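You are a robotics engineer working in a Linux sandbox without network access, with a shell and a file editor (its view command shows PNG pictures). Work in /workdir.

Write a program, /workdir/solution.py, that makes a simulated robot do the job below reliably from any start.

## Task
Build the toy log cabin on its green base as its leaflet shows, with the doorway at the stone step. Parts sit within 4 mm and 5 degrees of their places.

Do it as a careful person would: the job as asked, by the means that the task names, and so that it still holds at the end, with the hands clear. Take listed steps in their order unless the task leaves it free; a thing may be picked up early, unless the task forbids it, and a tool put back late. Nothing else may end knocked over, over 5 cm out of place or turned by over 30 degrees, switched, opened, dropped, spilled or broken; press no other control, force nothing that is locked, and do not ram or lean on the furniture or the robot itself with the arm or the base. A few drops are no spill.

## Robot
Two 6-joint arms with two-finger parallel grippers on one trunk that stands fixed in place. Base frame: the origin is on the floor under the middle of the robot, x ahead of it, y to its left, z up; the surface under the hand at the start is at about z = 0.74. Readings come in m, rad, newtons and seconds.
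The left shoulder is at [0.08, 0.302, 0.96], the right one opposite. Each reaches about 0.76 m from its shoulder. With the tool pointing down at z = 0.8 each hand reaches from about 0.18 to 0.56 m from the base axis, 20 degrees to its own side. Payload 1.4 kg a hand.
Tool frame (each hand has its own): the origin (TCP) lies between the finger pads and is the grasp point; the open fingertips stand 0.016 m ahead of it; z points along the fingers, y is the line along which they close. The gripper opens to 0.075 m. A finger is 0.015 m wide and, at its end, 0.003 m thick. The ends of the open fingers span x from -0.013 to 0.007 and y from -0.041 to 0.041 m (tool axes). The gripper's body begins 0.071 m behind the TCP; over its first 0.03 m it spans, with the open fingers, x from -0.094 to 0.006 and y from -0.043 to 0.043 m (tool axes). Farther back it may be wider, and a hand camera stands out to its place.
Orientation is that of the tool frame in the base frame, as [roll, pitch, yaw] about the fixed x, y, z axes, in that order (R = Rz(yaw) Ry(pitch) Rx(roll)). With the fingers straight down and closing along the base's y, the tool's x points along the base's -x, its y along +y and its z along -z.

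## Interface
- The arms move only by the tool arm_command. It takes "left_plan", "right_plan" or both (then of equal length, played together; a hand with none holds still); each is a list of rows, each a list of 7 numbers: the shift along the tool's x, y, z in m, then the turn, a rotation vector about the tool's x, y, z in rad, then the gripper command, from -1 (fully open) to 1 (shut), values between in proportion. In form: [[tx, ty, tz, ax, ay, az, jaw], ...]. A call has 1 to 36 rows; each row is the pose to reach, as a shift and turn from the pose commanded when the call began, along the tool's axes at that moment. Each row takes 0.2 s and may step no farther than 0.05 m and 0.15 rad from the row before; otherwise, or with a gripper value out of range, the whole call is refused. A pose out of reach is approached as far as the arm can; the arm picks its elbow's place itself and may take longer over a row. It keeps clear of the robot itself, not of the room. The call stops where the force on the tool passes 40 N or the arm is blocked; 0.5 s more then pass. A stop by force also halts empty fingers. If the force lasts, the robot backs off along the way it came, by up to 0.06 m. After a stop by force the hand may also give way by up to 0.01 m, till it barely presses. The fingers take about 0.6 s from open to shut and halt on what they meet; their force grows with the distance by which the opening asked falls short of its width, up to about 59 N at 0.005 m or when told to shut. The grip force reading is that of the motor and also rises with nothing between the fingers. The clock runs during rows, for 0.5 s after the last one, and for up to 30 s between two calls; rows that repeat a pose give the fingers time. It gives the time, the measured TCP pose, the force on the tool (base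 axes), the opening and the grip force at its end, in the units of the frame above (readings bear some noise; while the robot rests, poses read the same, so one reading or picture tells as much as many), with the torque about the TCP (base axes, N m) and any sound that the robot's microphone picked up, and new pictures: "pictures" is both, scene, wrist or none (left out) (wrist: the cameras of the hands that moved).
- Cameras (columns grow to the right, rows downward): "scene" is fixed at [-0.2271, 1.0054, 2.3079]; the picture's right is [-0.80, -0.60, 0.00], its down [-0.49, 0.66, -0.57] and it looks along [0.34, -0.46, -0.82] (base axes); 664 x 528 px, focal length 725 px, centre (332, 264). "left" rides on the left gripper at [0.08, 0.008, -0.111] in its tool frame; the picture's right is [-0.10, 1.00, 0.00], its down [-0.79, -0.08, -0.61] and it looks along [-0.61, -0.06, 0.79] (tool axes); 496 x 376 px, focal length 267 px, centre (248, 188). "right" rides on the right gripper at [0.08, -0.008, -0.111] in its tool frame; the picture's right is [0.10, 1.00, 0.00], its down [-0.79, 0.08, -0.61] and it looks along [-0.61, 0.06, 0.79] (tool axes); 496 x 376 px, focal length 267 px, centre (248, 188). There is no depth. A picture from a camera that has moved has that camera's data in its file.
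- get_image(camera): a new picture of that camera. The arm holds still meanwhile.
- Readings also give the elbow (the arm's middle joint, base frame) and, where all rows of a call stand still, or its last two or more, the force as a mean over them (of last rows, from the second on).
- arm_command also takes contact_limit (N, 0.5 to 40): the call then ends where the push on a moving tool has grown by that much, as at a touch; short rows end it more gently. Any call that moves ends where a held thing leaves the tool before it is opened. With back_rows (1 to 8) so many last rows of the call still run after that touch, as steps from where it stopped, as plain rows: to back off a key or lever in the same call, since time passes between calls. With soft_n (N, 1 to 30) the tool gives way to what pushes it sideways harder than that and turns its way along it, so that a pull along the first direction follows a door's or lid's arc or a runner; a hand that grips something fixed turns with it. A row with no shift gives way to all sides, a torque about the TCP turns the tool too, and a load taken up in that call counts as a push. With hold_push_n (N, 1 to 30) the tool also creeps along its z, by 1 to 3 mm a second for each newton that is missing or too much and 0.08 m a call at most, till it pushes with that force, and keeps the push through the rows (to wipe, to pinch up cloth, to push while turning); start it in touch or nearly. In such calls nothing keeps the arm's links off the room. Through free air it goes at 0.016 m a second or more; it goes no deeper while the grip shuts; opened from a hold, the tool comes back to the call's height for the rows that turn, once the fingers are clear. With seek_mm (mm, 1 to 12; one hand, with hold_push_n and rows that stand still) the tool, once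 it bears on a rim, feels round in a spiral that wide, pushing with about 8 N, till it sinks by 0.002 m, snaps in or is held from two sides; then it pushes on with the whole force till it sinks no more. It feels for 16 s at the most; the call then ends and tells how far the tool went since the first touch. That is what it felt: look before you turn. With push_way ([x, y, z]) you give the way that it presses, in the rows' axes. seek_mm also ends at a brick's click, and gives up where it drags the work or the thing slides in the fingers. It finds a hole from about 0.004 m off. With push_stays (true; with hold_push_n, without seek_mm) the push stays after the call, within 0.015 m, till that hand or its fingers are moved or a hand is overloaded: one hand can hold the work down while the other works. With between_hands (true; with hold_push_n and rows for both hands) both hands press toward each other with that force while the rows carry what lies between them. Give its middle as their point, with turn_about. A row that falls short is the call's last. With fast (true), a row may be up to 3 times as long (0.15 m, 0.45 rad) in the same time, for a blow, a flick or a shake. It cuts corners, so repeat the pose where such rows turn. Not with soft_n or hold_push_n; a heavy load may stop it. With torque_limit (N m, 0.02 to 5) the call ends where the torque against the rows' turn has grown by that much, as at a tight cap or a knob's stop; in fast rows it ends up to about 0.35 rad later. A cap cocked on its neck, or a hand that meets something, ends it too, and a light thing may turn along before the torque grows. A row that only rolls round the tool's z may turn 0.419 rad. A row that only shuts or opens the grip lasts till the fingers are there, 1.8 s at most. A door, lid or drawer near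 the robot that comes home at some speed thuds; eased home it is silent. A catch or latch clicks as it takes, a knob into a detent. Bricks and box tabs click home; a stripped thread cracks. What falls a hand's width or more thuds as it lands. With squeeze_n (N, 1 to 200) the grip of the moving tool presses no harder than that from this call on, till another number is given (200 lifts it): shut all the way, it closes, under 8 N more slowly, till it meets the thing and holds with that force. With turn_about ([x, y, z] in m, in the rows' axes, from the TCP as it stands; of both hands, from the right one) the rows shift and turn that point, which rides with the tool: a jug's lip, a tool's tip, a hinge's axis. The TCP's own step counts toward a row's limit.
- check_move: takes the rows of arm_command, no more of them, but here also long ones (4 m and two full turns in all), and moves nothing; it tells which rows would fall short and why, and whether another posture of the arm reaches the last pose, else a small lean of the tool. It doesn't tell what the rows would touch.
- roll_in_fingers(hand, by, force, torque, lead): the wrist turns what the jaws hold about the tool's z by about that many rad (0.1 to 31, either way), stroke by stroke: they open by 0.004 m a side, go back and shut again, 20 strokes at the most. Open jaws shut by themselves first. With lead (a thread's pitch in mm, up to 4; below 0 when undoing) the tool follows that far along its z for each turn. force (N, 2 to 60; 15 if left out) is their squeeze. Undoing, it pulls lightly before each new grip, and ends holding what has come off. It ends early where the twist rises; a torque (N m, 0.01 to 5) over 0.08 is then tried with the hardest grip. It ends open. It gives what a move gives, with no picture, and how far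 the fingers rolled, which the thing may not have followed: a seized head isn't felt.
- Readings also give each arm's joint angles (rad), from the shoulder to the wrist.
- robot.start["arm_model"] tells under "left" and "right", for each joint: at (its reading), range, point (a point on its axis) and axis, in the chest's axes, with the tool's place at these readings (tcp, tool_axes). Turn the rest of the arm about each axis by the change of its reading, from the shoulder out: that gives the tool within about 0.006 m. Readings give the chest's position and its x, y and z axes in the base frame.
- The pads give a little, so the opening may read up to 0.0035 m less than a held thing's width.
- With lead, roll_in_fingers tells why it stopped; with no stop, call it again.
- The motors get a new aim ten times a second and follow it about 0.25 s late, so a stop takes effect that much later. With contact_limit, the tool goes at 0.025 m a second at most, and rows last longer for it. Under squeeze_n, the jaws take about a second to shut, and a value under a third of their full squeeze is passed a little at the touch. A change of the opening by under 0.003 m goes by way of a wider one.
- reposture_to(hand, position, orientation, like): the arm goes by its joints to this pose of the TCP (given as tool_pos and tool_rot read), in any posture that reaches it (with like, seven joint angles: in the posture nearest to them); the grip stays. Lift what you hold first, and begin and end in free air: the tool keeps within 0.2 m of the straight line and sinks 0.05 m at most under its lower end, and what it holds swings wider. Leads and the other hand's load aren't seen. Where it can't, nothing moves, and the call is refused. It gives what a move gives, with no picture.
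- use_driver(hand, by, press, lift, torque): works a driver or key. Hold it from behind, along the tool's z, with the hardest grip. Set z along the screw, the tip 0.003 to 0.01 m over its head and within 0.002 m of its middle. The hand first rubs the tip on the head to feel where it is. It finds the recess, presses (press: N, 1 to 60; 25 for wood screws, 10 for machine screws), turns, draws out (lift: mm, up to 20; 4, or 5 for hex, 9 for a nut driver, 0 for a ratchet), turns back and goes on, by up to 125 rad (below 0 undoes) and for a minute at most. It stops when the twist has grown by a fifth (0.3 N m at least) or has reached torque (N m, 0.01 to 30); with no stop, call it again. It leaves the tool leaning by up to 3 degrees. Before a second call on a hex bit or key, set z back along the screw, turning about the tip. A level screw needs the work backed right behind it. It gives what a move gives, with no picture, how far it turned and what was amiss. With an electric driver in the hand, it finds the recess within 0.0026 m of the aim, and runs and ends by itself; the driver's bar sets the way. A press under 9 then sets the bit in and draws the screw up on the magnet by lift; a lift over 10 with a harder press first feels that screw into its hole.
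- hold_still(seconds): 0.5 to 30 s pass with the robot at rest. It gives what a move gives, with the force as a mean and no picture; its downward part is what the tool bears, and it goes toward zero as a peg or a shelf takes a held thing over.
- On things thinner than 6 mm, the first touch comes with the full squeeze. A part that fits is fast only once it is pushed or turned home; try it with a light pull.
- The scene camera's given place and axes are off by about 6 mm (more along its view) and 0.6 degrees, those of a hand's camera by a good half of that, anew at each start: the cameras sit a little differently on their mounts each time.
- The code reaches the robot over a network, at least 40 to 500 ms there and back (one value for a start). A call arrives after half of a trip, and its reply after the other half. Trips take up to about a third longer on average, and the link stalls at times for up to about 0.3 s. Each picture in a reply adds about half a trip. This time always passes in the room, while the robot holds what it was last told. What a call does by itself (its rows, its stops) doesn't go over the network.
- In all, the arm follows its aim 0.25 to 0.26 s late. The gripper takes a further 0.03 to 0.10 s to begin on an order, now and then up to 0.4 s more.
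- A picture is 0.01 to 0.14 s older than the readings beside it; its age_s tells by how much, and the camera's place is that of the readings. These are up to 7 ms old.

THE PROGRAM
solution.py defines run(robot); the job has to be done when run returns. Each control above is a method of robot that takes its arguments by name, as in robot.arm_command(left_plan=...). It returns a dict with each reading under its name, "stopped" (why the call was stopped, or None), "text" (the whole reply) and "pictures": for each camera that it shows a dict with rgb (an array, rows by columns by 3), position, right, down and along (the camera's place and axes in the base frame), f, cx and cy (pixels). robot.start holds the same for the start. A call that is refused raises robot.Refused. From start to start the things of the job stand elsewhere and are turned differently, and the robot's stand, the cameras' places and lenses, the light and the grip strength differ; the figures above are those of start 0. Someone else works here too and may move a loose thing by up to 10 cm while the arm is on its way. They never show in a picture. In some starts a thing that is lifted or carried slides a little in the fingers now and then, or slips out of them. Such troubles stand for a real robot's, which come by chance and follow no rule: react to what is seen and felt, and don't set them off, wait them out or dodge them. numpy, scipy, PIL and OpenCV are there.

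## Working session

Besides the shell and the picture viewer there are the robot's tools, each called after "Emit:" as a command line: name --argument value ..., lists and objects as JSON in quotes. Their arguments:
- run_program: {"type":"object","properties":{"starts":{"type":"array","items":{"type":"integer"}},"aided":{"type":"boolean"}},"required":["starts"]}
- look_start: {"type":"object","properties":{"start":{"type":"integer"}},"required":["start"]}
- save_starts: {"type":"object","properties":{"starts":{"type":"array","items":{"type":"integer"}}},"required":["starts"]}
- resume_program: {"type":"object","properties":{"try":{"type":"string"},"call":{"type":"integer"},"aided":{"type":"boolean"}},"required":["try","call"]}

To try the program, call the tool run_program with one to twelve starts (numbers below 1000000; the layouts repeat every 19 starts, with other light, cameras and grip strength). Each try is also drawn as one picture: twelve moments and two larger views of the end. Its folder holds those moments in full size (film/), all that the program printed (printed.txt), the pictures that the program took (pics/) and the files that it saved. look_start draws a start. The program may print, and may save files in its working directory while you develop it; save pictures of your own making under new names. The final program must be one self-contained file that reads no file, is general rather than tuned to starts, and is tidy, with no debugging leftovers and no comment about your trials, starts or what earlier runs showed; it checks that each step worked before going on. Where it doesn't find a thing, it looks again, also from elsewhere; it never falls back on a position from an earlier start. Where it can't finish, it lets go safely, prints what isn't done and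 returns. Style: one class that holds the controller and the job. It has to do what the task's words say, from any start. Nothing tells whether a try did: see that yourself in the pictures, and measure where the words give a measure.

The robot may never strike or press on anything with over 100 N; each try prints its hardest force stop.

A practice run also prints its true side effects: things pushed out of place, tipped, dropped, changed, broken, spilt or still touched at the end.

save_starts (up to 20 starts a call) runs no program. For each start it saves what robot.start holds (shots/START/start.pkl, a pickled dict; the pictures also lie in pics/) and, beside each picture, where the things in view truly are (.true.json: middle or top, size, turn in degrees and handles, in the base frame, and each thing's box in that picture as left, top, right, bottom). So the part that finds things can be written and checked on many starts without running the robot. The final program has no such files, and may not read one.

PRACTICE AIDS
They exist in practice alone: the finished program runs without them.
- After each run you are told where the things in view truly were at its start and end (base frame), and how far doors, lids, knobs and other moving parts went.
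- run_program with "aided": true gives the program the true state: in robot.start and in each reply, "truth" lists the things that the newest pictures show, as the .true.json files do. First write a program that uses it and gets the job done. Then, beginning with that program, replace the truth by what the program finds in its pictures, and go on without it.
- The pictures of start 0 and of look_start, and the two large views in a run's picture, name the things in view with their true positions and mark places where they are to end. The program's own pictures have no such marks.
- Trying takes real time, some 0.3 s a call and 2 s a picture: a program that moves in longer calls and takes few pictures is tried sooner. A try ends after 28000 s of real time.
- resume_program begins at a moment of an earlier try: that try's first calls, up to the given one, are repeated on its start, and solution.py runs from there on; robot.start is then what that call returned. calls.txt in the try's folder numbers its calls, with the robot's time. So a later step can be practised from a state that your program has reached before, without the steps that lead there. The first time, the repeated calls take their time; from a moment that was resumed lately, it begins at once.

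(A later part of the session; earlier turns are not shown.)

Emit:
run_program --starts '[96,97,98,99,100,101,102,103,104,105,106,107]'

```text
start 96: the program ran to its end; ended at 1040 s after 485 calls; force stops 0; side effects: none; picture: runs/029_start96/film.png
truly, at the start (base frame, m): cabin base middle [0.422, -0.024, 0.756], turned 161.0 degrees; short log middle [0.337, 0.472, 0.75], turned -150.0 degrees; short log middle [0.419, 0.469, 0.75], turned -144.0 degrees; long log middle [0.325, 0.287, 0.75], turned -108.0 degrees; medium log middle [0.379, -0.196, 0.75], turned -12.0 degrees; medium log middle [0.372, -0.264, 0.75], turned 5.0 degrees; short log middle [0.531, 0.359, 0.75], turned -179.0 degrees; short log middle [0.586, 0.47, 0.75], turned -140.0 degrees; long log middle [0.396, 0.2, 0.75], turned -92.0 degrees; medium log middle [0.396, -0.314, 0.75], turned 2.0 degrees; medium log middle [0.432, -0.363, 0.75], turned -5.0 degrees; long log middle [0.452, 0.2, 0.75], turned -89.0 degrees; long log middle [0.543, 0.215, 0.75], turned -83.0 degrees; gable middle [0.524, -0.495, 0.765], turned -105.0 degrees; roof panel middle [0.562, -0.256, 0.749], turned -91.0 degrees; gable middle [0.382, -0.517, 0.765], turned 32.0 degrees
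truly, at the end (base frame, m): cabin base middle [0.422, -0.024, 0.756], turned 161.0 degrees; short log middle [0.483, -0.013, 0.792], turned -18.0 degrees; short log middle [0.38, 0.023, 0.772], turned 161.0 degrees; long log middle [0.432, 0.005, 0.811], turned 161.0 degrees; medium log middle [0.367, -0.016, 0.802], turned 71.0 degrees; medium log middle [0.47, -0.051, 0.782], turned 71.0 degrees; short log middle [0.483, -0.013, 0.772], turned -18.0 degrees; short log middle [0.379, 0.022, 0.792], turned 161.0 degrees; long log middle [0.406, -0.071, 0.811], turned -19.0 degrees; medium log middle [0.367, -0.016, 0.782], turned 72.0 degrees; medium log middle [0.471, -0.051, 0.802], turned 71.0 degrees; long log middle [0.406, -0.072, 0.792], turned 162.0 degrees; long log middle [0.406, -0.071, 0.772], turned -18.0 degrees; gable middle [0.368, -0.015, 0.837], turned -18.0 degrees; roof panel middle [0.432, 0.003, 0.847], turned -19.0 degrees; gable middle [0.472, -0.051, 0.837], turned 161.0 degrees

start 97: the program ran to its end; ended at 854 s after 425 calls; force stops 0; side effects: none; picture: runs/029_start97/film.png
truly, at the start (base frame, m): cabin base middle [0.465, 0.015, 0.756], turned -90.0 degrees; short log middle [0.341, 0.412, 0.75], turned 56.0 degrees; short log middle [0.399, 0.526, 0.75], turned 36.0 degrees; long log middle [0.335, 0.243, 0.75], turned 86.0 degrees; medium log middle [0.386, -0.145, 0.75], turned 10.0 degrees; medium log middle [0.37, -0.213, 0.75], turned 3.0 degrees; short log middle [0.431, 0.385, 0.75], turned 27.0 degrees; short log middle [0.643, 0.354, 0.75], turned -170.0 degrees; long log middle [0.398, 0.248, 0.75], turned -87.0 degrees; medium log middle [0.366, -0.262, 0.75], turned 5.0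 degrees; medium log middle [0.383, -0.312, 0.75], turned -1.0 degrees; long log middle [0.456, 0.239, 0.75], turned -86.0 degrees; long log middle [0.546, 0.278, 0.75], turned -89.0 degrees; gable middle [0.465, -0.372, 0.765], turned -82.0 degrees; roof panel middle [0.521, -0.206, 0.749], turned -103.0 degrees; gable middle [0.611, -0.434, 0.765], turned -96.0 degrees
truly, at the end (base frame, m): cabin base middle [0.465, 0.015, 0.756], turned -90.0 degrees; short log middle [0.434, -0.039, 0.772], turned 90.0 degrees; short log middle [0.435, 0.069, 0.792], turned -90.0 degrees; long log middle [0.434, 0.015, 0.811], turned -90.0 degrees; medium log middle [0.474, -0.04, 0.782], turned -1.0 degrees; medium log middle [0.475, 0.07, 0.782], turned 0.0 degrees; short log middle [0.435, 0.07, 0.772], turned -90.0 degrees; short log middle [0.435, -0.04, 0.792], turned 89.0 degrees; long log middle [0.515, 0.014, 0.792], turned 90.0 degrees; medium log middle [0.474, -0.041, 0.802], turned -1.0 degrees; medium log middle [0.475, 0.07, 0.802], turned 0.0 degrees; long log middle [0.515, 0.014, 0.811], turned -90.0 degrees; long log middle [0.514, 0.015, 0.772], turned -90.0 degrees; gable middle [0.475, 0.069, 0.837], turned -90.0 degrees; roof panel middle [0.513, 0.015, 0.847], turned -90.0 degrees; gable middle [0.474, -0.042, 0.837], turned -90.0 degrees

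start 98: the program ran to its end; ended at 1517 s after 712 calls; force stops 0; side effects: none; picture: runs/029_start98/film.png
truly, at the start (base frame, m): cabin base middle [0.447, -0.019, 0.756], turned -97.0 degrees; short log middle [0.384, 0.445, 0.75], turned 72.0 degrees; short log middle [0.315, 0.369, 0.75], turned -63.0 degrees; long log middle [0.342, 0.229, 0.75], turned -89.0 degrees; medium log middle [0.401, -0.197, 0.75], turned 6.0 degrees; medium log middle [0.365, -0.256, 0.75], turned 4.0 degrees; short log middle [0.579, 0.448, 0.75], turned 108.0 degrees; short log middle [0.603, 0.345, 0.75], turned 134.0 degrees; long log middle [0.395, 0.216, 0.75], turned -98.0 degrees; medium log middle [0.415, -0.31, 0.75], turned 8.0 degrees; medium log middle [0.385, -0.367, 0.75], turned 10.0 degrees; long log middle [0.451, 0.241, 0.75], turned -83.0 degrees; long log middle [0.566, 0.257, 0.75], turned -26.0 degrees; gable middle [0.371, -0.432, 0.765], turned -78.0 degrees; roof panel middle [0.63, -0.432, 0.749], turned -71.0 degrees; gable middle [0.354, -0.55, 0.765], turned 26.0 degrees
truly, at the end (base frame, m): cabin base middle [0.448, -0.019, 0.756], turned -97.0 degrees; short log middle [0.424, 0.039, 0.772], turned 83.0 degrees; short log middle [0.411, -0.07, 0.772], turned -97.0 degrees; long log middle [0.418, -0.015, 0.811], turned 84.0 degrees; medium log middle [0.463, 0.035, 0.782], turned -6.0 degrees; medium log middle [0.452, -0.075, 0.802], turned -6.0 degrees; short log middle [0.424, 0.039, 0.792], turned 83.0 degrees; short log middle [0.411, -0.069, 0.792], turned 83.0 degrees; long log middle [0.497, -0.025, 0.772], turned -97.0 degrees; medium log middle [0.452, -0.074, 0.782], turned -7.0 degrees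; long log middle [0.497, -0.024, 0.792], turned -97.0 degrees; long log middle [0.498, -0.024, 0.811], turned -96.0 degrees; gable middle [0.465, 0.036, 0.837], turned -97.0 degrees; roof panel middle [0.497, -0.025, 0.847], turned -97.0 degrees; gable middle [0.452, -0.075, 0.837], turned 83.0 degrees; roof panel middle [0.42, -0.016, 0.847], turned -97.0 degrees

start 99: the program ran to its end; ended at 1240 s after 516 calls; force stops 0; side effects: none; picture: runs/029_start99/film.png
truly, at the start (base frame, m): cabin base middle [0.473, -0.102, 0.756], turned -83.0 degrees; short log middle [0.408, 0.301, 0.75], turned -138.0 degrees; short log middle [0.416, 0.414, 0.75], turned 112.0 degrees; long log middle [0.327, 0.195, 0.75], turned -92.0 degrees; medium log middle [0.39, -0.251, 0.75], turned 3.0 degrees; medium log middle [0.402, -0.315, 0.75], turned -2.0 degrees; short log middle [0.48, 0.271, 0.75], turned 116.0 degrees; short log middle [0.642, 0.341, 0.75], turned 100.0 degrees; long log middle [0.4, 0.129, 0.75], turned -80.0 degrees; medium log middle [0.396, -0.364, 0.75], turned -4.0 degrees; medium log middle [0.388, -0.41, 0.75], turned -3.0 degrees; long log middle [0.469, 0.121, 0.75], turned -96.0 degrees; long log middle [0.558, 0.167, 0.75], turned 89.0 degrees; gable middle [0.376, -0.47, 0.765], turned 83.0 degrees; roof panel middle [0.535, -0.325, 0.749], turned -87.0 degrees; gable middle [0.447, -0.575, 0.765], turned -109.0 degrees
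truly, at the end (base frame, m): cabin base middle [0.473, -0.102, 0.756], turned -83.0 degrees; short log middle [0.45, -0.159, 0.772], turned 97.0 degrees; short log middle [0.436, -0.05, 0.772], turned 97.0 degrees; long log middle [0.523, -0.095, 0.792], turned -83.0 degrees; medium log middle [0.477, -0.045, 0.802], turned 7.0 degrees; medium log middle [0.491, -0.155, 0.782], turned 7.0 degrees; short log middle [0.45, -0.159, 0.792], turned 97.0 degrees; short log middle [0.437, -0.05, 0.792], turned 97.0 degrees; long log middle [0.523, -0.095, 0.772], turned -83.0 degrees; medium log middle [0.477, -0.045, 0.782], turned 6.0 degrees; medium log middle [0.49, -0.155, 0.802], turned 7.0 degrees; long log middle [0.523, -0.095, 0.811], turned -83.0 degrees; long log middle [0.443, -0.105, 0.811], turned 97.0 degrees; gable middle [0.489, -0.155, 0.837], turned 97.0 degrees; roof panel middle [0.521, -0.096, 0.847], turned -83.0 degrees; gable middle [0.476, -0.045, 0.837], turned -83.0 degrees

start 100: the program ran to its end; ended at 737 s after 344 calls; force stops 0; side effects: none; picture: runs/029_start100/film.png
truly, at the start (base frame, m): cabin base middle [0.399, 0.023, 0.756], turned -84.0 degrees; short log middle [0.3, 0.503, 0.75], turned -159.0 degrees; short log middle [0.422, 0.373, 0.75], turned -147.0 degrees; long log middle [0.29, 0.269, 0.75], turned -81.0 degrees; medium log middle [0.321, -0.14, 0.75], turned 8.0 degrees; medium log middle [0.332, -0.214, 0.75], turned 0.0 degrees; short log middle [0.341, 0.442, 0.75], turned -34.0 degrees; short log middle [0.526, 0.419, 0.75], turned -63.0 degrees; long log middle [0.345, 0.272, 0.75], turned -93.0 degrees; medium log middle [0.334, -0.264, 0.75], turned 4.0 degrees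; medium log middle [0.321, -0.316, 0.75], turned -3.0 degrees; long log middle [0.504, 0.275, 0.75], turned -92.0 degrees; long log middle [0.421, 0.24, 0.75], turned -80.0 degrees; gable middle [0.387, -0.359, 0.765], turned 89.0 degrees; roof panel middle [0.465, -0.224, 0.749], turned -84.0 degrees; gable middle [0.308, -0.479, 0.765], turned -33.0 degrees
truly, at the end (base frame, m): cabin base middle [0.399, 0.023, 0.756], turned -84.0 degrees; short log middle [0.375, -0.034, 0.772], turned -85.0 degrees; long log middle [0.449, 0.028, 0.792], turned 96.0 degrees; long log middle [0.449, 0.028, 0.772], turned 96.0 degrees; gable middle [0.403, 0.079, 0.837], turned 95.0 degrees; roof panel middle [0.447, 0.028, 0.847], turned -85.0 degrees; gable middle [0.414, -0.03, 0.837], turned 95.0 degrees; roof panel middle [0.37, 0.02, 0.847], turned -85.0 degrees; ridge beam middle [0.408, 0.025, 0.864], turned 95.0 degrees; chimney middle [0.408, 0.026, 0.885], turned 96.0 degrees

start 101: the program ran to its end; ended at 1811 s after 893 calls; force stops 0; side effects: none; picture: runs/029_start101/film.png
truly, at the start (base frame, m): cabin base middle [0.514, -0.03, 0.756], turned 106.0 degrees; short log middle [0.398, 0.397, 0.75], turned 64.0 degrees; short log middle [0.362, 0.293, 0.75], turned -71.0 degrees; long log middle [0.335, 0.068, 0.75], turned -93.0 degrees; medium log middle [0.439, -0.196, 0.75], turned -3.0 degrees; medium log middle [0.433, -0.258, 0.75], turned 0.0 degrees; short log middle [0.463, 0.392, 0.75], turned -61.0 degrees; short log middle [0.624, 0.402, 0.75], turned -79.0 degrees; long log middle [0.416, 0.202, 0.75], turned 95.0 degrees; medium log middle [0.402, -0.296, 0.75], turned 1.0 degrees; medium log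 middle [0.426, -0.378, 0.75], turned 10.0 degrees; long log middle [0.483, 0.199, 0.75], turned -87.0 degrees; long log middle [0.567, 0.238, 0.75], turned -100.0 degrees; gable middle [0.459, -0.55, 0.765], turned -58.0 degrees; roof panel middle [0.562, -0.292, 0.749], turned -93.0 degrees; gable middle [0.531, -0.465, 0.765], turned -86.0 degrees
truly, at the end (base frame, m): cabin base middle [0.514, -0.03, 0.756], turned 106.0 degrees; short log middle [0.558, -0.075, 0.772], turned -74.0 degrees; long log middle [0.466, -0.043, 0.772], turned -74.0 degrees; medium log middle [0.519, -0.086, 0.782], turned 16.0 degrees; medium log middle [0.49, 0.019, 0.802], turned 16.0 degrees; short log middle [0.559, -0.075, 0.792], turned -74.0 degrees; short log middle [0.527, 0.03, 0.792], turned -74.0 degrees; long log middle [0.466, -0.044, 0.792], turned 107.0 degrees; medium log middle [0.52, -0.085, 0.802], turned 16.0 degrees; medium log middle [0.489, 0.02, 0.782], turned 16.0 degrees; long log middle [0.544, -0.022, 0.811], turned -74.0 degrees; long log middle [0.467, -0.044, 0.811], turned 106.0 degrees; gable middle [0.49, 0.021, 0.837], turned -74.0 degrees; roof panel middle [0.542, -0.021, 0.847], turned -74.0 degrees; gable middle [0.52, -0.085, 0.837], turned -74.0 degrees; roof panel middle [0.467, -0.043, 0.847], turned 106.0 degrees

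start 102: the program ran to its end; ended at 1203 s after 657 calls; force stops 0; side effects: none; picture: runs/029_start102/film.png
truly, at the start (base frame, m): cabin base middle [0.413, 0.0, 0.756], turned 90.0 degrees; short log middle [0.353, 0.501, 0.75], turned 136.0 degrees; short log middle [0.393, 0.419, 0.75], turned -115.0 degrees; long log middle [0.345, 0.276, 0.75], turned 92.0 degrees; medium log middle [0.436, -0.165, 0.75], turned -1.0 degrees; medium log middle [0.382, -0.214, 0.75], turned 3.0 degrees; short log middle [0.564, 0.394, 0.75], turned 161.0 degrees; short log middle [0.578, 0.501, 0.75], turned -139.0 degrees; long log middle [0.403, 0.222, 0.75], turned -84.0 degrees; medium log middle [0.374, -0.26, 0.75], turned -177.0 degrees; medium log middle [0.413, -0.319, 0.75], turned 9.0 degrees; long log middle [0.557, 0.241, 0.75], turned -82.0 degrees; long log middle [0.452, 0.282, 0.75], turned -87.0 degrees; gable middle [0.621, -0.341, 0.765], turned -91.0 degrees; roof panel middle [0.57, -0.225, 0.749], turned 81.0 degrees; gable middle [0.453, -0.383, 0.765], turned 92.0 degrees
truly, at the end (base frame, m): cabin base middle [0.413, 0.0, 0.756], turned 90.0 degrees; long log middle [0.441, 0.0, 0.811], turned -90.0 degrees; medium log middle [0.402, -0.055, 0.782], turned 0.0 degrees; medium log middle [0.403, 0.055, 0.782], turned 0.0 degrees; short log middle [0.442, -0.055, 0.772], turned 90.0 degrees; short log middle [0.442, -0.055, 0.792], turned 90.0 degrees; long log middle [0.362, 0.0, 0.772], turned 90.0 degrees; medium log middle [0.402, -0.055, 0.802], turned 179.0 degrees; medium log middle [0.402, 0.055, 0.802], turned 0.0 degrees; long log middle [0.361, 0.001, 0.811], turned 89.0 degrees; long log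 middle [0.362, 0.0, 0.792], turned 89.0 degrees; gable middle [0.4, -0.053, 0.837], turned -91.0 degrees; roof panel middle [0.439, 0.001, 0.847], turned 89.0 degrees; gable middle [0.401, 0.057, 0.837], turned 90.0 degrees; roof panel middle [0.362, 0.002, 0.847], turned -91.0 degrees; ridge beam middle [0.401, 0.002, 0.864], turned 90.0 degrees

start 103: the program ran to its end; ended at 1263 s after 589 calls; force stops 0; side effects: none; picture: runs/029_start103/film.png
truly, at the start (base frame, m): cabin base middle [0.282, -0.017, 0.756], turned -95.0 degrees; short log middle [0.185, 0.395, 0.75], turned -69.0 degrees; short log middle [0.243, 0.324, 0.75], turned 27.0 degrees; long log middle [0.18, 0.199, 0.75], turned -77.0 degrees; medium log middle [0.211, -0.18, 0.75], turned 0.0 degrees; medium log middle [0.208, -0.251, 0.75], turned -17.0 degrees; short log middle [0.264, 0.424, 0.75], turned -95.0 degrees; short log middle [0.329, 0.334, 0.75], turned 9.0 degrees; long log middle [0.242, 0.201, 0.75], turned -94.0 degrees; medium log middle [0.258, -0.319, 0.75], turned 3.0 degrees; medium log middle [0.232, -0.393, 0.75], turned -3.0 degrees; long log middle [0.315, 0.203, 0.75], turned -92.0 degrees; long log middle [0.425, 0.211, 0.75], turned -103.0 degrees; gable middle [0.392, -0.422, 0.765], turned 38.0 degrees; roof panel middle [0.467, -0.208, 0.749], turned 2.0 degrees; gable middle [0.299, -0.531, 0.765], turned -86.0 degrees
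truly, at the end (base frame, m): cabin base middle [0.282, -0.017, 0.756], turned -95.0 degrees; long log middle [0.331, -0.021, 0.811], turned 84.0 degrees; medium log middle [0.286, -0.072, 0.782], turned -5.0 degrees; medium log middle [0.297, 0.037, 0.802], turned -5.0 degrees; short log middle [0.257, 0.041, 0.792], turned -96.0 degrees; long log middle [0.331, -0.022, 0.772], turned 85.0 degrees; medium log middle [0.287, -0.072, 0.802], turned -5.0 degrees; medium log middle [0.296, 0.038, 0.782], turned -6.0 degrees; long log middle [0.251, -0.014, 0.811], turned -96.0 degrees; long log middle [0.331, -0.021, 0.792], turned 85.0 degrees; gable middle [0.296, 0.037, 0.837], turned 84.0 degrees; roof panel middle [0.329, -0.021, 0.847], turned -96.0 degrees; gable middle [0.285, -0.072, 0.837], turned -96.0 degrees; roof panel middle [0.252, -0.013, 0.847], turned 84.0 degrees; ridge beam middle [0.291, -0.017, 0.864], turned -95.0 degrees; chimney middle [0.291, -0.016, 0.885], turned -95.0 degrees

start 104: the program ran to its end; ended at 965 s after 456 calls; force stops 0; side effects: none; picture: runs/029_start104/film.png
truly, at the start (base frame, m): cabin base middle [0.365, 0.115, 0.756], turned -90.0 degrees; short log middle [0.232, 0.533, 0.75], turned 112.0 degrees; short log middle [0.3, 0.477, 0.75], turned 170.0 degrees; long log middle [0.231, 0.28, 0.75], turned -95.0 degrees; medium log middle [0.258, -0.034, 0.75], turned -4.0 degrees; medium log middle [0.257, -0.1, 0.75], turned 4.0 degrees; short log middle [0.394, 0.533, 0.75], turned 78.0 degrees; short log middle [0.478, 0.486, 0.75], turned 89.0 degrees; long log middle [0.292, 0.331, 0.75], turned -92.0 degrees; medium log middle [0.25, -0.156, 0.75], turned 3.0 degrees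; medium log middle [0.277, -0.198, 0.75], turned 0.0 degrees; long log middle [0.344, 0.348, 0.75], turned -82.0 degrees; long log middle [0.424, 0.33, 0.75], turned 105.0 degrees; gable middle [0.274, -0.262, 0.765], turned -83.0 degrees; roof panel middle [0.42, -0.147, 0.749], turned 93.0 degrees; gable middle [0.261, -0.375, 0.765], turned -67.0 degrees
truly, at the end (base frame, m): cabin base middle [0.365, 0.115, 0.756], turned -90.0 degrees; short log middle [0.333, 0.17, 0.792], turned 90.0 degrees; short log middle [0.334, 0.061, 0.772], turned 89.0 degrees; medium log middle [0.374, 0.06, 0.782], turned 0.0 degrees; medium log middle [0.374, 0.17, 0.782], turned 0.0 degrees; short log middle [0.334, 0.17, 0.772], turned 90.0 degrees; medium log middle [0.373, 0.17, 0.802], turned 180.0 degrees; medium log middle [0.374, 0.061, 0.802], turned -180.0 degrees; long log middle [0.334, 0.116, 0.811], turned -90.0 degrees; gable middle [0.374, 0.171, 0.837], turned 90.0 degrees; roof panel middle [0.412, 0.115, 0.847], turned 90.0 degrees; gable middle [0.373, 0.06, 0.837], turned -90.0 degrees; roof panel middle [0.335, 0.115, 0.847], turned 90.0 degrees; ridge beam middle [0.374, 0.116, 0.864], turned 90.0 degrees; chimney middle [0.375, 0.115, 0.885], turned 89.0 degrees; log cabin leaflet middle [0.639, 0.197, 0.873], turned -85.0 degrees

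start 105: the program ran to its end; ended at 813 s after 382 calls; force stops 0; side effects: none; picture: runs/029_start105/film.png
truly, at the start (base frame, m): cabin base middle [0.353, 0.113, 0.756], turned -91.0 degrees; short log middle [0.214, 0.55, 0.75], turned -84.0 degrees; short log middle [0.358, 0.501, 0.75], turned -91.0 degrees; long log middle [0.229, 0.323, 0.75], turned -80.0 degrees; medium log middle [0.302, -0.042, 0.75], turned 9.0 degrees; medium log middle [0.289, -0.113, 0.75], turned -2.0 degrees; short log middle [0.321, 0.59, 0.75], turned 157.0 degrees; short log middle [0.471, 0.587, 0.75], turned -155.0 degrees; long log middle [0.3, 0.372, 0.75], turned -91.0 degrees; medium log middle [0.296, -0.169, 0.75], turned 4.0 degrees; medium log middle [0.283, -0.212, 0.75], turned -1.0 degrees; long log middle [0.34, 0.336, 0.75], turned -91.0 degrees; long log middle [0.4, 0.355, 0.75], turned -86.0 degrees; gable middle [0.266, -0.264, 0.765], turned -103.0 degrees; roof panel middle [0.447, -0.106, 0.749], turned -94.0 degrees; gable middle [0.502, -0.317, 0.765], turned -68.0 degrees
truly, at the end (base frame, m): cabin base middle [0.353, 0.113, 0.756], turned -91.0 degrees; short log middle [0.321, 0.059, 0.772], turned -91.0 degrees; short log middle [0.324, 0.169, 0.772], turned -91.0 degrees; long log middle [0.323, 0.113, 0.811], turned -91.0 degrees; medium log middle [0.364, 0.168, 0.782], turned -2.0 degrees; medium log middle [0.364, 0.168, 0.802], turned -2.0 degrees; short log middle [0.322, 0.059, 0.792], turned 89.0 degrees; short log middle [0.325, 0.169, 0.792], turned -91.0 degrees; long log middle [0.403, 0.111, 0.792], turned 88.0 degrees; medium log middle [0.361, 0.058, 0.782], turned -1.0 degrees; medium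 log middle [0.361, 0.058, 0.802], turned -1.0 degrees; long log middle [0.403, 0.111, 0.811], turned 89.0 degrees; long log middle [0.403, 0.112, 0.772], turned 89.0 degrees; gable middle [0.364, 0.167, 0.837], turned 89.0 degrees; roof panel middle [0.401, 0.111, 0.847], turned -91.0 degrees; gable middle [0.361, 0.057, 0.837], turned -91.0 degrees

start 106: the program ran to its end; ended at 1248 s after 527 calls; force stops 0; side effects: none; picture: runs/029_start106/film.png
truly, at the start (base frame, m): cabin base middle [0.49, 0.066, 0.756], turned -71.0 degrees; short log middle [0.334, 0.489, 0.75], turned 128.0 degrees; short log middle [0.458, 0.463, 0.75], turned 95.0 degrees; long log middle [0.302, 0.218, 0.75], turned -93.0 degrees; medium log middle [0.423, -0.103, 0.75], turned -3.0 degrees; medium log middle [0.381, -0.165, 0.75], turned 2.0 degrees; short log middle [0.424, 0.531, 0.75], turned -158.0 degrees; short log middle [0.519, 0.454, 0.75], turned 138.0 degrees; long log middle [0.359, 0.324, 0.75], turned -90.0 degrees; medium log middle [0.377, -0.213, 0.75], turned 1.0 degrees; medium log middle [0.38, -0.275, 0.75], turned -5.0 degrees; long log middle [0.434, 0.321, 0.75], turned -78.0 degrees; long log middle [0.507, 0.298, 0.75], turned 81.0 degrees; gable middle [0.348, -0.342, 0.765], turned 112.0 degrees; roof panel middle [0.513, -0.22, 0.749], turned -98.0 degrees; gable middle [0.642, -0.405, 0.765], turned -99.0 degrees
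truly, at the end (base frame, m): cabin base middle [0.49, 0.066, 0.756], turned -72.0 degrees; short log middle [0.478, 0.004, 0.772], turned 108.0 degrees; long log middle [0.538, 0.081, 0.792], turned -72.0 degrees; medium log middle [0.516, 0.016, 0.782], turned 18.0 degrees; short log middle [0.479, 0.004, 0.792], turned 108.0 degrees; long log middle [0.537, 0.081, 0.772], turned 108.0 degrees; long log middle [0.538, 0.081, 0.811], turned 108.0 degrees; gable middle [0.483, 0.12, 0.837], turned 108.0 degrees; roof panel middle [0.536, 0.081, 0.847], turned -72.0 degrees; gable middle [0.516, 0.016, 0.837], turned -72.0 degrees; roof panel middle [0.463, 0.056, 0.847], turned -72.0 degrees; ridge beam middle [0.5, 0.068, 0.864], turned 108.0 degrees; chimney middle [0.501, 0.068, 0.885], turned -72.0 degrees

start 107: the program ran to its end; ended at 1244 s after 681 calls; force stops 0; side effects: none; picture: runs/029_start107/film.png
truly, at the start (base frame, m): cabin base middle [0.434, 0.026, 0.756], turned 84.0 degrees; short log middle [0.328, 0.475, 0.75], turned -141.0 degrees; short log middle [0.371, 0.402, 0.75], turned -174.0 degrees; long log middle [0.311, 0.298, 0.75], turned 93.0 degrees; medium log middle [0.364, -0.141, 0.75], turned 11.0 degrees; medium log middle [0.437, -0.208, 0.75], turned -8.0 degrees; short log middle [0.443, 0.394, 0.75], turned -32.0 degrees; short log middle [0.598, 0.378, 0.75], turned -105.0 degrees; long log middle [0.412, 0.247, 0.75], turned -89.0 degrees; medium log middle [0.406, -0.259, 0.75], turned 3.0 degrees; medium log middle [0.381, -0.31, 0.75], turned -3.0 degrees; long log middle [0.455, 0.266, 0.75], turned -89.0 degrees; long log middle [0.625, 0.22, 0.75], turned -80.0 degrees;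 gable middle [0.414, -0.365, 0.765], turned -95.0 degrees; roof panel middle [0.617, -0.082, 0.749], turned -69.0 degrees; gable middle [0.425, -0.496, 0.765], turned 127.0 degrees
truly, at the end (base frame, m): cabin base middle [0.434, 0.026, 0.756], turned 84.0 degrees; short log middle [0.47, 0.078, 0.772], turned 83.0 degrees; short log middle [0.469, 0.078, 0.792], turned 84.0 degrees; long log middle [0.383, 0.031, 0.792], turned -97.0 degrees; medium log middle [0.43, 0.082, 0.782], turned 174.0 degrees; medium log middle [0.429, 0.082, 0.802], turned -6.0 degrees; short log middle [0.457, -0.032, 0.772], turned -96.0 degrees; short log middle [0.456, -0.032, 0.792], turned -96.0 degrees; long log middle [0.462, 0.024, 0.811], turned 84.0 degrees; medium log middle [0.417, -0.028, 0.782], turned -6.0 degrees; long log middle [0.384, 0.031, 0.772], turned 84.0 degrees; long log middle [0.382, 0.031, 0.811], turned -96.0 degrees; gable middle [0.429, 0.083, 0.837], turned -96.0 degrees; roof panel middle [0.461, 0.024, 0.847], turned -96.0 degrees; gable middle [0.417, -0.027, 0.837], turned 84.0 degrees; roof panel middle [0.384, 0.032, 0.847], turned -96.0 degrees
```

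```bash
cd /workdir; cat tr.py; for d in runs/029*; do echo "$d: [$(cat $d/printed.txt | head -5)]"; done; ls runs/029_start96 runs/029_start96/film
python3 tr.py <<EOF
96: 422 -24 161; s 483 -13 792; s 380 23 772; l 432 5 811; m 367 -16 802; m 470 -51 782; s 483 -13 772; s 379 22 792; l 406 -71 811; m 367 -16 782; m 471 -51 802; l 406 -72 792; l 406 -71 772; g 368 -15 837; r 432 3 847; g 472 -51 837
97: 465 15 -90; s 434 -39 772; s 435 69 792; l 434 15 811; m 474 -40 782; m 475 70 782; s 435 70 772; s 435 -40 792; l 515 14 792; m 474 -41 802; m 475 70 802; l 515 14 811; l 514 15 772; g 475 69 837; r 513 15 847; g 474 -42 837
98: 448 -19 -97; s 424 39 772; s 411 -70 772; l 418 -15 811; m 463 35 782; m 452 -75 802; s 424 39 792; s 411 -69 792; l 497 -25 772; m 452 -74 782; l 497 -24 792; l 498 -24 811; g 465 36 837; r 497 -25 847; g 452 -75 837; r 420 -16 847
99: 473 -102 -83; s 450 -159 772; s 436 -50 772; l 523 -95 792; m 477 -45 802; m 491 -155 782; s 450 -159 792; s 437 -50 792; l 523 -95 772; m 477 -45 782; m 490 -155 802; l 523 -95 811; l 443 -105 811; g 489 -155 837; r 521 -96 847; g 476 -45 837
100: 399 23 -84; s 375 -34 772; l 449 28 792; l 449 28 772; g 403 79 837; r 447 28 847; g 414 -30 837; r 370 20 847; b 408 25 864; c 408 26 885
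101: 514 -30 106; s 558 -75 772; l 466 -43 772; m 519 -86 782; m 490 19 802; s 559 -75 792; s 527 30 792; l 466 -44 792; m 520 -85 802; m 489 20 782; l 544 -22 811; l 467 -44 811; g 490 21 837; r 542 -21 847; g 520 -85 837; r 467 -43 847
102: 413 0 90; l 441 0 811; m 402 -55 782; m 403 55 782; s 442 -55 772; s 442 -55 792; l 362 0 772; m 402 -55 802; m 402 55 802; l 361 1 811; l 362 0 792; g 400 -53 837; r 439 1 847; g 401 57 837; r 362 2 847; b 401 2 864
103: 282 -17 -95; l 331 -21 811; m 286 -72 782; m 297 37 802; s 257 41 792; l 331 -22 772; m 287 -72 802; m 296 38 782; l 251 -14 811; l 331 -21 792; g 296 37 837; r 329 -21 847; g 285 -72 837; r 252 -13 847; b 291 -17 864; c 291 -16 885
104: 365 115 -90; s 333 170 792; s 334 61 772; m 374 60 782; m 374 170 782; s 334 170 772; m 373 170 802; m 374 61 802; l 334 116 811; g 374 171 837; r 412 115 847; g 373 60 837; r 335 115 847; b 374 116 864; c 375 115 885
105: 353 113 -91; s 321 59 772; s 324 169 772; l 323 113 811; m 364 168 782; m 364 168 802; s 322 59 792; s 325 169 792; l 403 111 792; m 361 58 782; m 361 58 802; l 403 111 811; l 403 112 772; g 364 167 837; r 401 111 847; g 361 57 837
106: 490 66 -71.6; s 478 4 772; l 538 81 792; m 516 16 782; s 479 4 792; l 537 81 772; l 538 81 811; g 483 120 837; r 536 81 847; g 516 16 837; r 463 56 847; b 500 68 864; c 501 68 885
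107: 434 26 84; s 470 78 772; s 469 78 792; l 383 31 792; m 430 82 782; m 429 82 802; s 457 -32 772; s 456 -32 792; l 462 24 811; m 417 -28 782; l 384 31 772; l 382 31 811; g 429 83 837; r 461 24 847; g 417 -27 837; r 384 32 847
EOF
```

```text
import numpy as np, sys
# "start: basex basey yaw; kind x y z yaw; ..." -> worst true offset
S={'l':[(0,40,772),(0,40,792),(0,40,811),(0,-40,811)],'s':[(x,-40,z) for x in(-55,55) for z in(772,792)],'m':[(x,0,z) for x in(-55,55) for z in(782,802)],'g':[(x,0,837) for x in(-55,55)],'b':[(0,0,864)],'r':[(0,y,847) for y in(-38.7,38.7)],'c':[(0,0,885)]}
for line in sys.stdin:
    if ':' not in line: continue
    n,t=line.split(':'); it=[x.split() for x in t.split(';')]; x,y,w=map(float,it[0]); a=np.radians(w); R=np.array([[np.cos(a),np.sin(a)],[-np.sin(a),np.cos(a)]]); out=[]
    for k,*v in it[1:]:
        v=list(map(float,v)); q=np.r_[R@(np.array(v[:2])-(x,y))-(0,10),v[2]]; e=min((q-s for s in S[k]),key=np.linalg.norm); out.append((np.linalg.norm(e),k,e))
    out.sort(key=lambda o:-o[0]); print(n,len(out),' '.join('%s %.1f(%+.1f,%+.1f,%+.0f)'%(k,d,*e) for d,k,e in out[:4]))
runs/029_start100: []
runs/029_start101: []
runs/029_start102: []
runs/029_start103: []
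runs/029_start104: []
runs/029_start105: []
runs/029_start106: []
runs/029_start107: []
runs/029_start96: []
runs/029_start97: []
runs/029_start98: []
runs/029_start99: []
runs/029_start96:
calls.txt
film
film.png
pics
printed.txt
solution.py

runs/029_start96/film:
00_0s.png
01_48s.png
02_77s.png
03_121s.png
04_186s.png
05_257s.png
06_327s.png
07_456s.png
08_624s.png
09_811s.png
10_903s.png
11_1040s.png
96 15 g 1.4(-1.0,-0.9,+0) g 1.3(-1.1,-0.7,+0) s 0.9(+0.9,-0.3,+0) s 0.9(+0.9,-0.3,+0)
97 15 g 2.2(+2.0,-1.0,+0) m 1.4(+1.0,-1.0,+0) s 1.4(-1.0,-1.0,+0) m 1.0(+0.0,-1.0,+0)
98 15 m 1.7(-0.4,-1.7,+0) g 1.7(-1.7,+0.2,+0) l 1.3(-1.0,-0.8,+0) l 1.2(-1.1,+0.2,+0)
99 15 m 1.4(-1.1,+0.9,+0) m 1.4(-1.1,+0.9,+0) m 1.4(-0.2,+1.4,+0) s 1.2(-1.2,+0.2,+0)
100 9 c 2.2(-2.0,-0.7,+0) b 1.3(-1.0,-0.8,+0) g 1.0(-0.7,-0.6,+0) s 0.8(-0.8,+0.2,+0)
101 15 m 1.4(-1.3,-0.4,+0) s 1.3(-0.9,+1.0,+0) l 1.2(-0.6,-1.0,+0) g 1.2(+0.6,-1.0,+0)
102 15 g 3.6(+2.0,+3.0,+0) r 3.0(+2.0,+2.3,+0) r 2.9(+1.0,+2.7,+0) g 2.8(+2.0,+2.0,+0)
103 15 g 2.3(-0.5,-2.2,+0) c 2.1(-1.8,-1.1,+0) r 2.1(-1.4,-1.5,+0) r 1.5(-0.1,-1.5,+0)
104 14 g 2.0(+0.0,-2.0,+0) s 2.0(+0.0,-2.0,+0) m 2.0(+0.0,-2.0,+0) r 1.7(+0.0,-1.7,+0)
105 15 r 1.3(+1.2,-0.7,+0) g 1.3(+0.9,-1.0,+0) s 1.1(-0.4,-1.1,+0) s 1.1(-0.5,+1.0,+0)
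106 12 c 1.9(+1.6,+1.1,+0) g 1.6(+1.6,+0.4,+0) m 1.3(+0.7,-1.1,+0) g 1.3(+0.7,-1.1,+0)
107 15 l 2.3(-0.5,+2.2,+0) l 2.2(+0.9,+1.9,+0) s 2.1(-0.4,+2.1,+0) r 1.8(+0.8,+1.6,+0)
```

View /workdir/runs/029_start101/film.png

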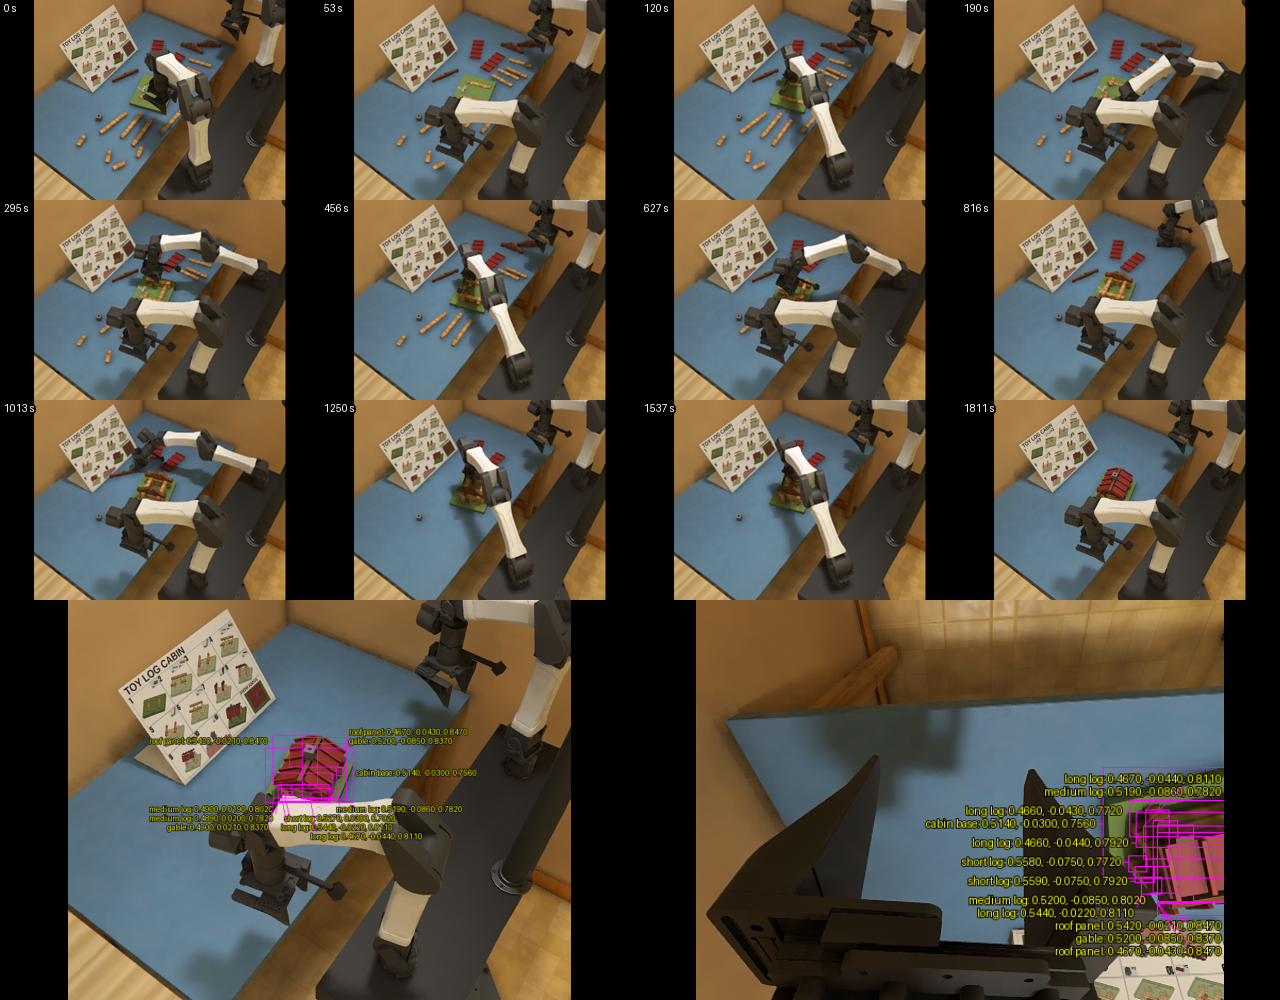

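```bash
cd /workdir; head -12 runs/029_start96/calls.txt | cut -c1-250; ls runs/029_start96/pics | tail -5; for d in runs/029*; do echo $d $(ls $d/pics/*.png | wc -l) $(grep -ci "left the tool\|thud\|slip\|stopp" $d/calls.txt) $(grep -c reposture $d/calls.txt); done
python3 - <<'EOF'
import cv2,glob,numpy as np
ims=[]
for s in range(96,108):
    fs=sorted(glob.glob(f'/workdir/runs/029_start{s}/pics/*.png'))[-2:]
    for f in fs:
        im=cv2.imread(f)[:270].copy(); cv2.putText(im,f'{s} {f.split("/")[-1]}',(4,14),0,0.5,(255,255,255),1); ims.append(im)
for k in range(2):
    cv2.imwrite(f'/workdir/v/end{k}.png',np.vstack([np.hstack(ims[12*k+4*i:12*k+4*i+4]) for i in range(3)]))
EOF
```

```text
1 3.3 s arm_command
2 7.3 s arm_command
3 12.0 s arm_command
4 17.3 s arm_command
5 21.3 s arm_command
6 26.2 s arm_command
7 30.8 s arm_command
8 35.2 s arm_command
9 41.5 s arm_command
10 45.6 s arm_command
11 48.5 s arm_command
12 52.5 s arm_command
534_left.png
536_left.json
536_left.png
537_left.json
537_left.png
runs/029_start100 165 0 0
runs/029_start101 309 0 0
runs/029_start102 256 0 0
runs/029_start103 278 0 2
runs/029_start104 208 0 0
runs/029_start105 178 0 0
runs/029_start106 202 0 0
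runs/029_start107 259 0 1
runs/029_start96 205 0 0
runs/029_start97 179 0 0
runs/029_start98 291 0 0
runs/029_start99 229 0 0
```

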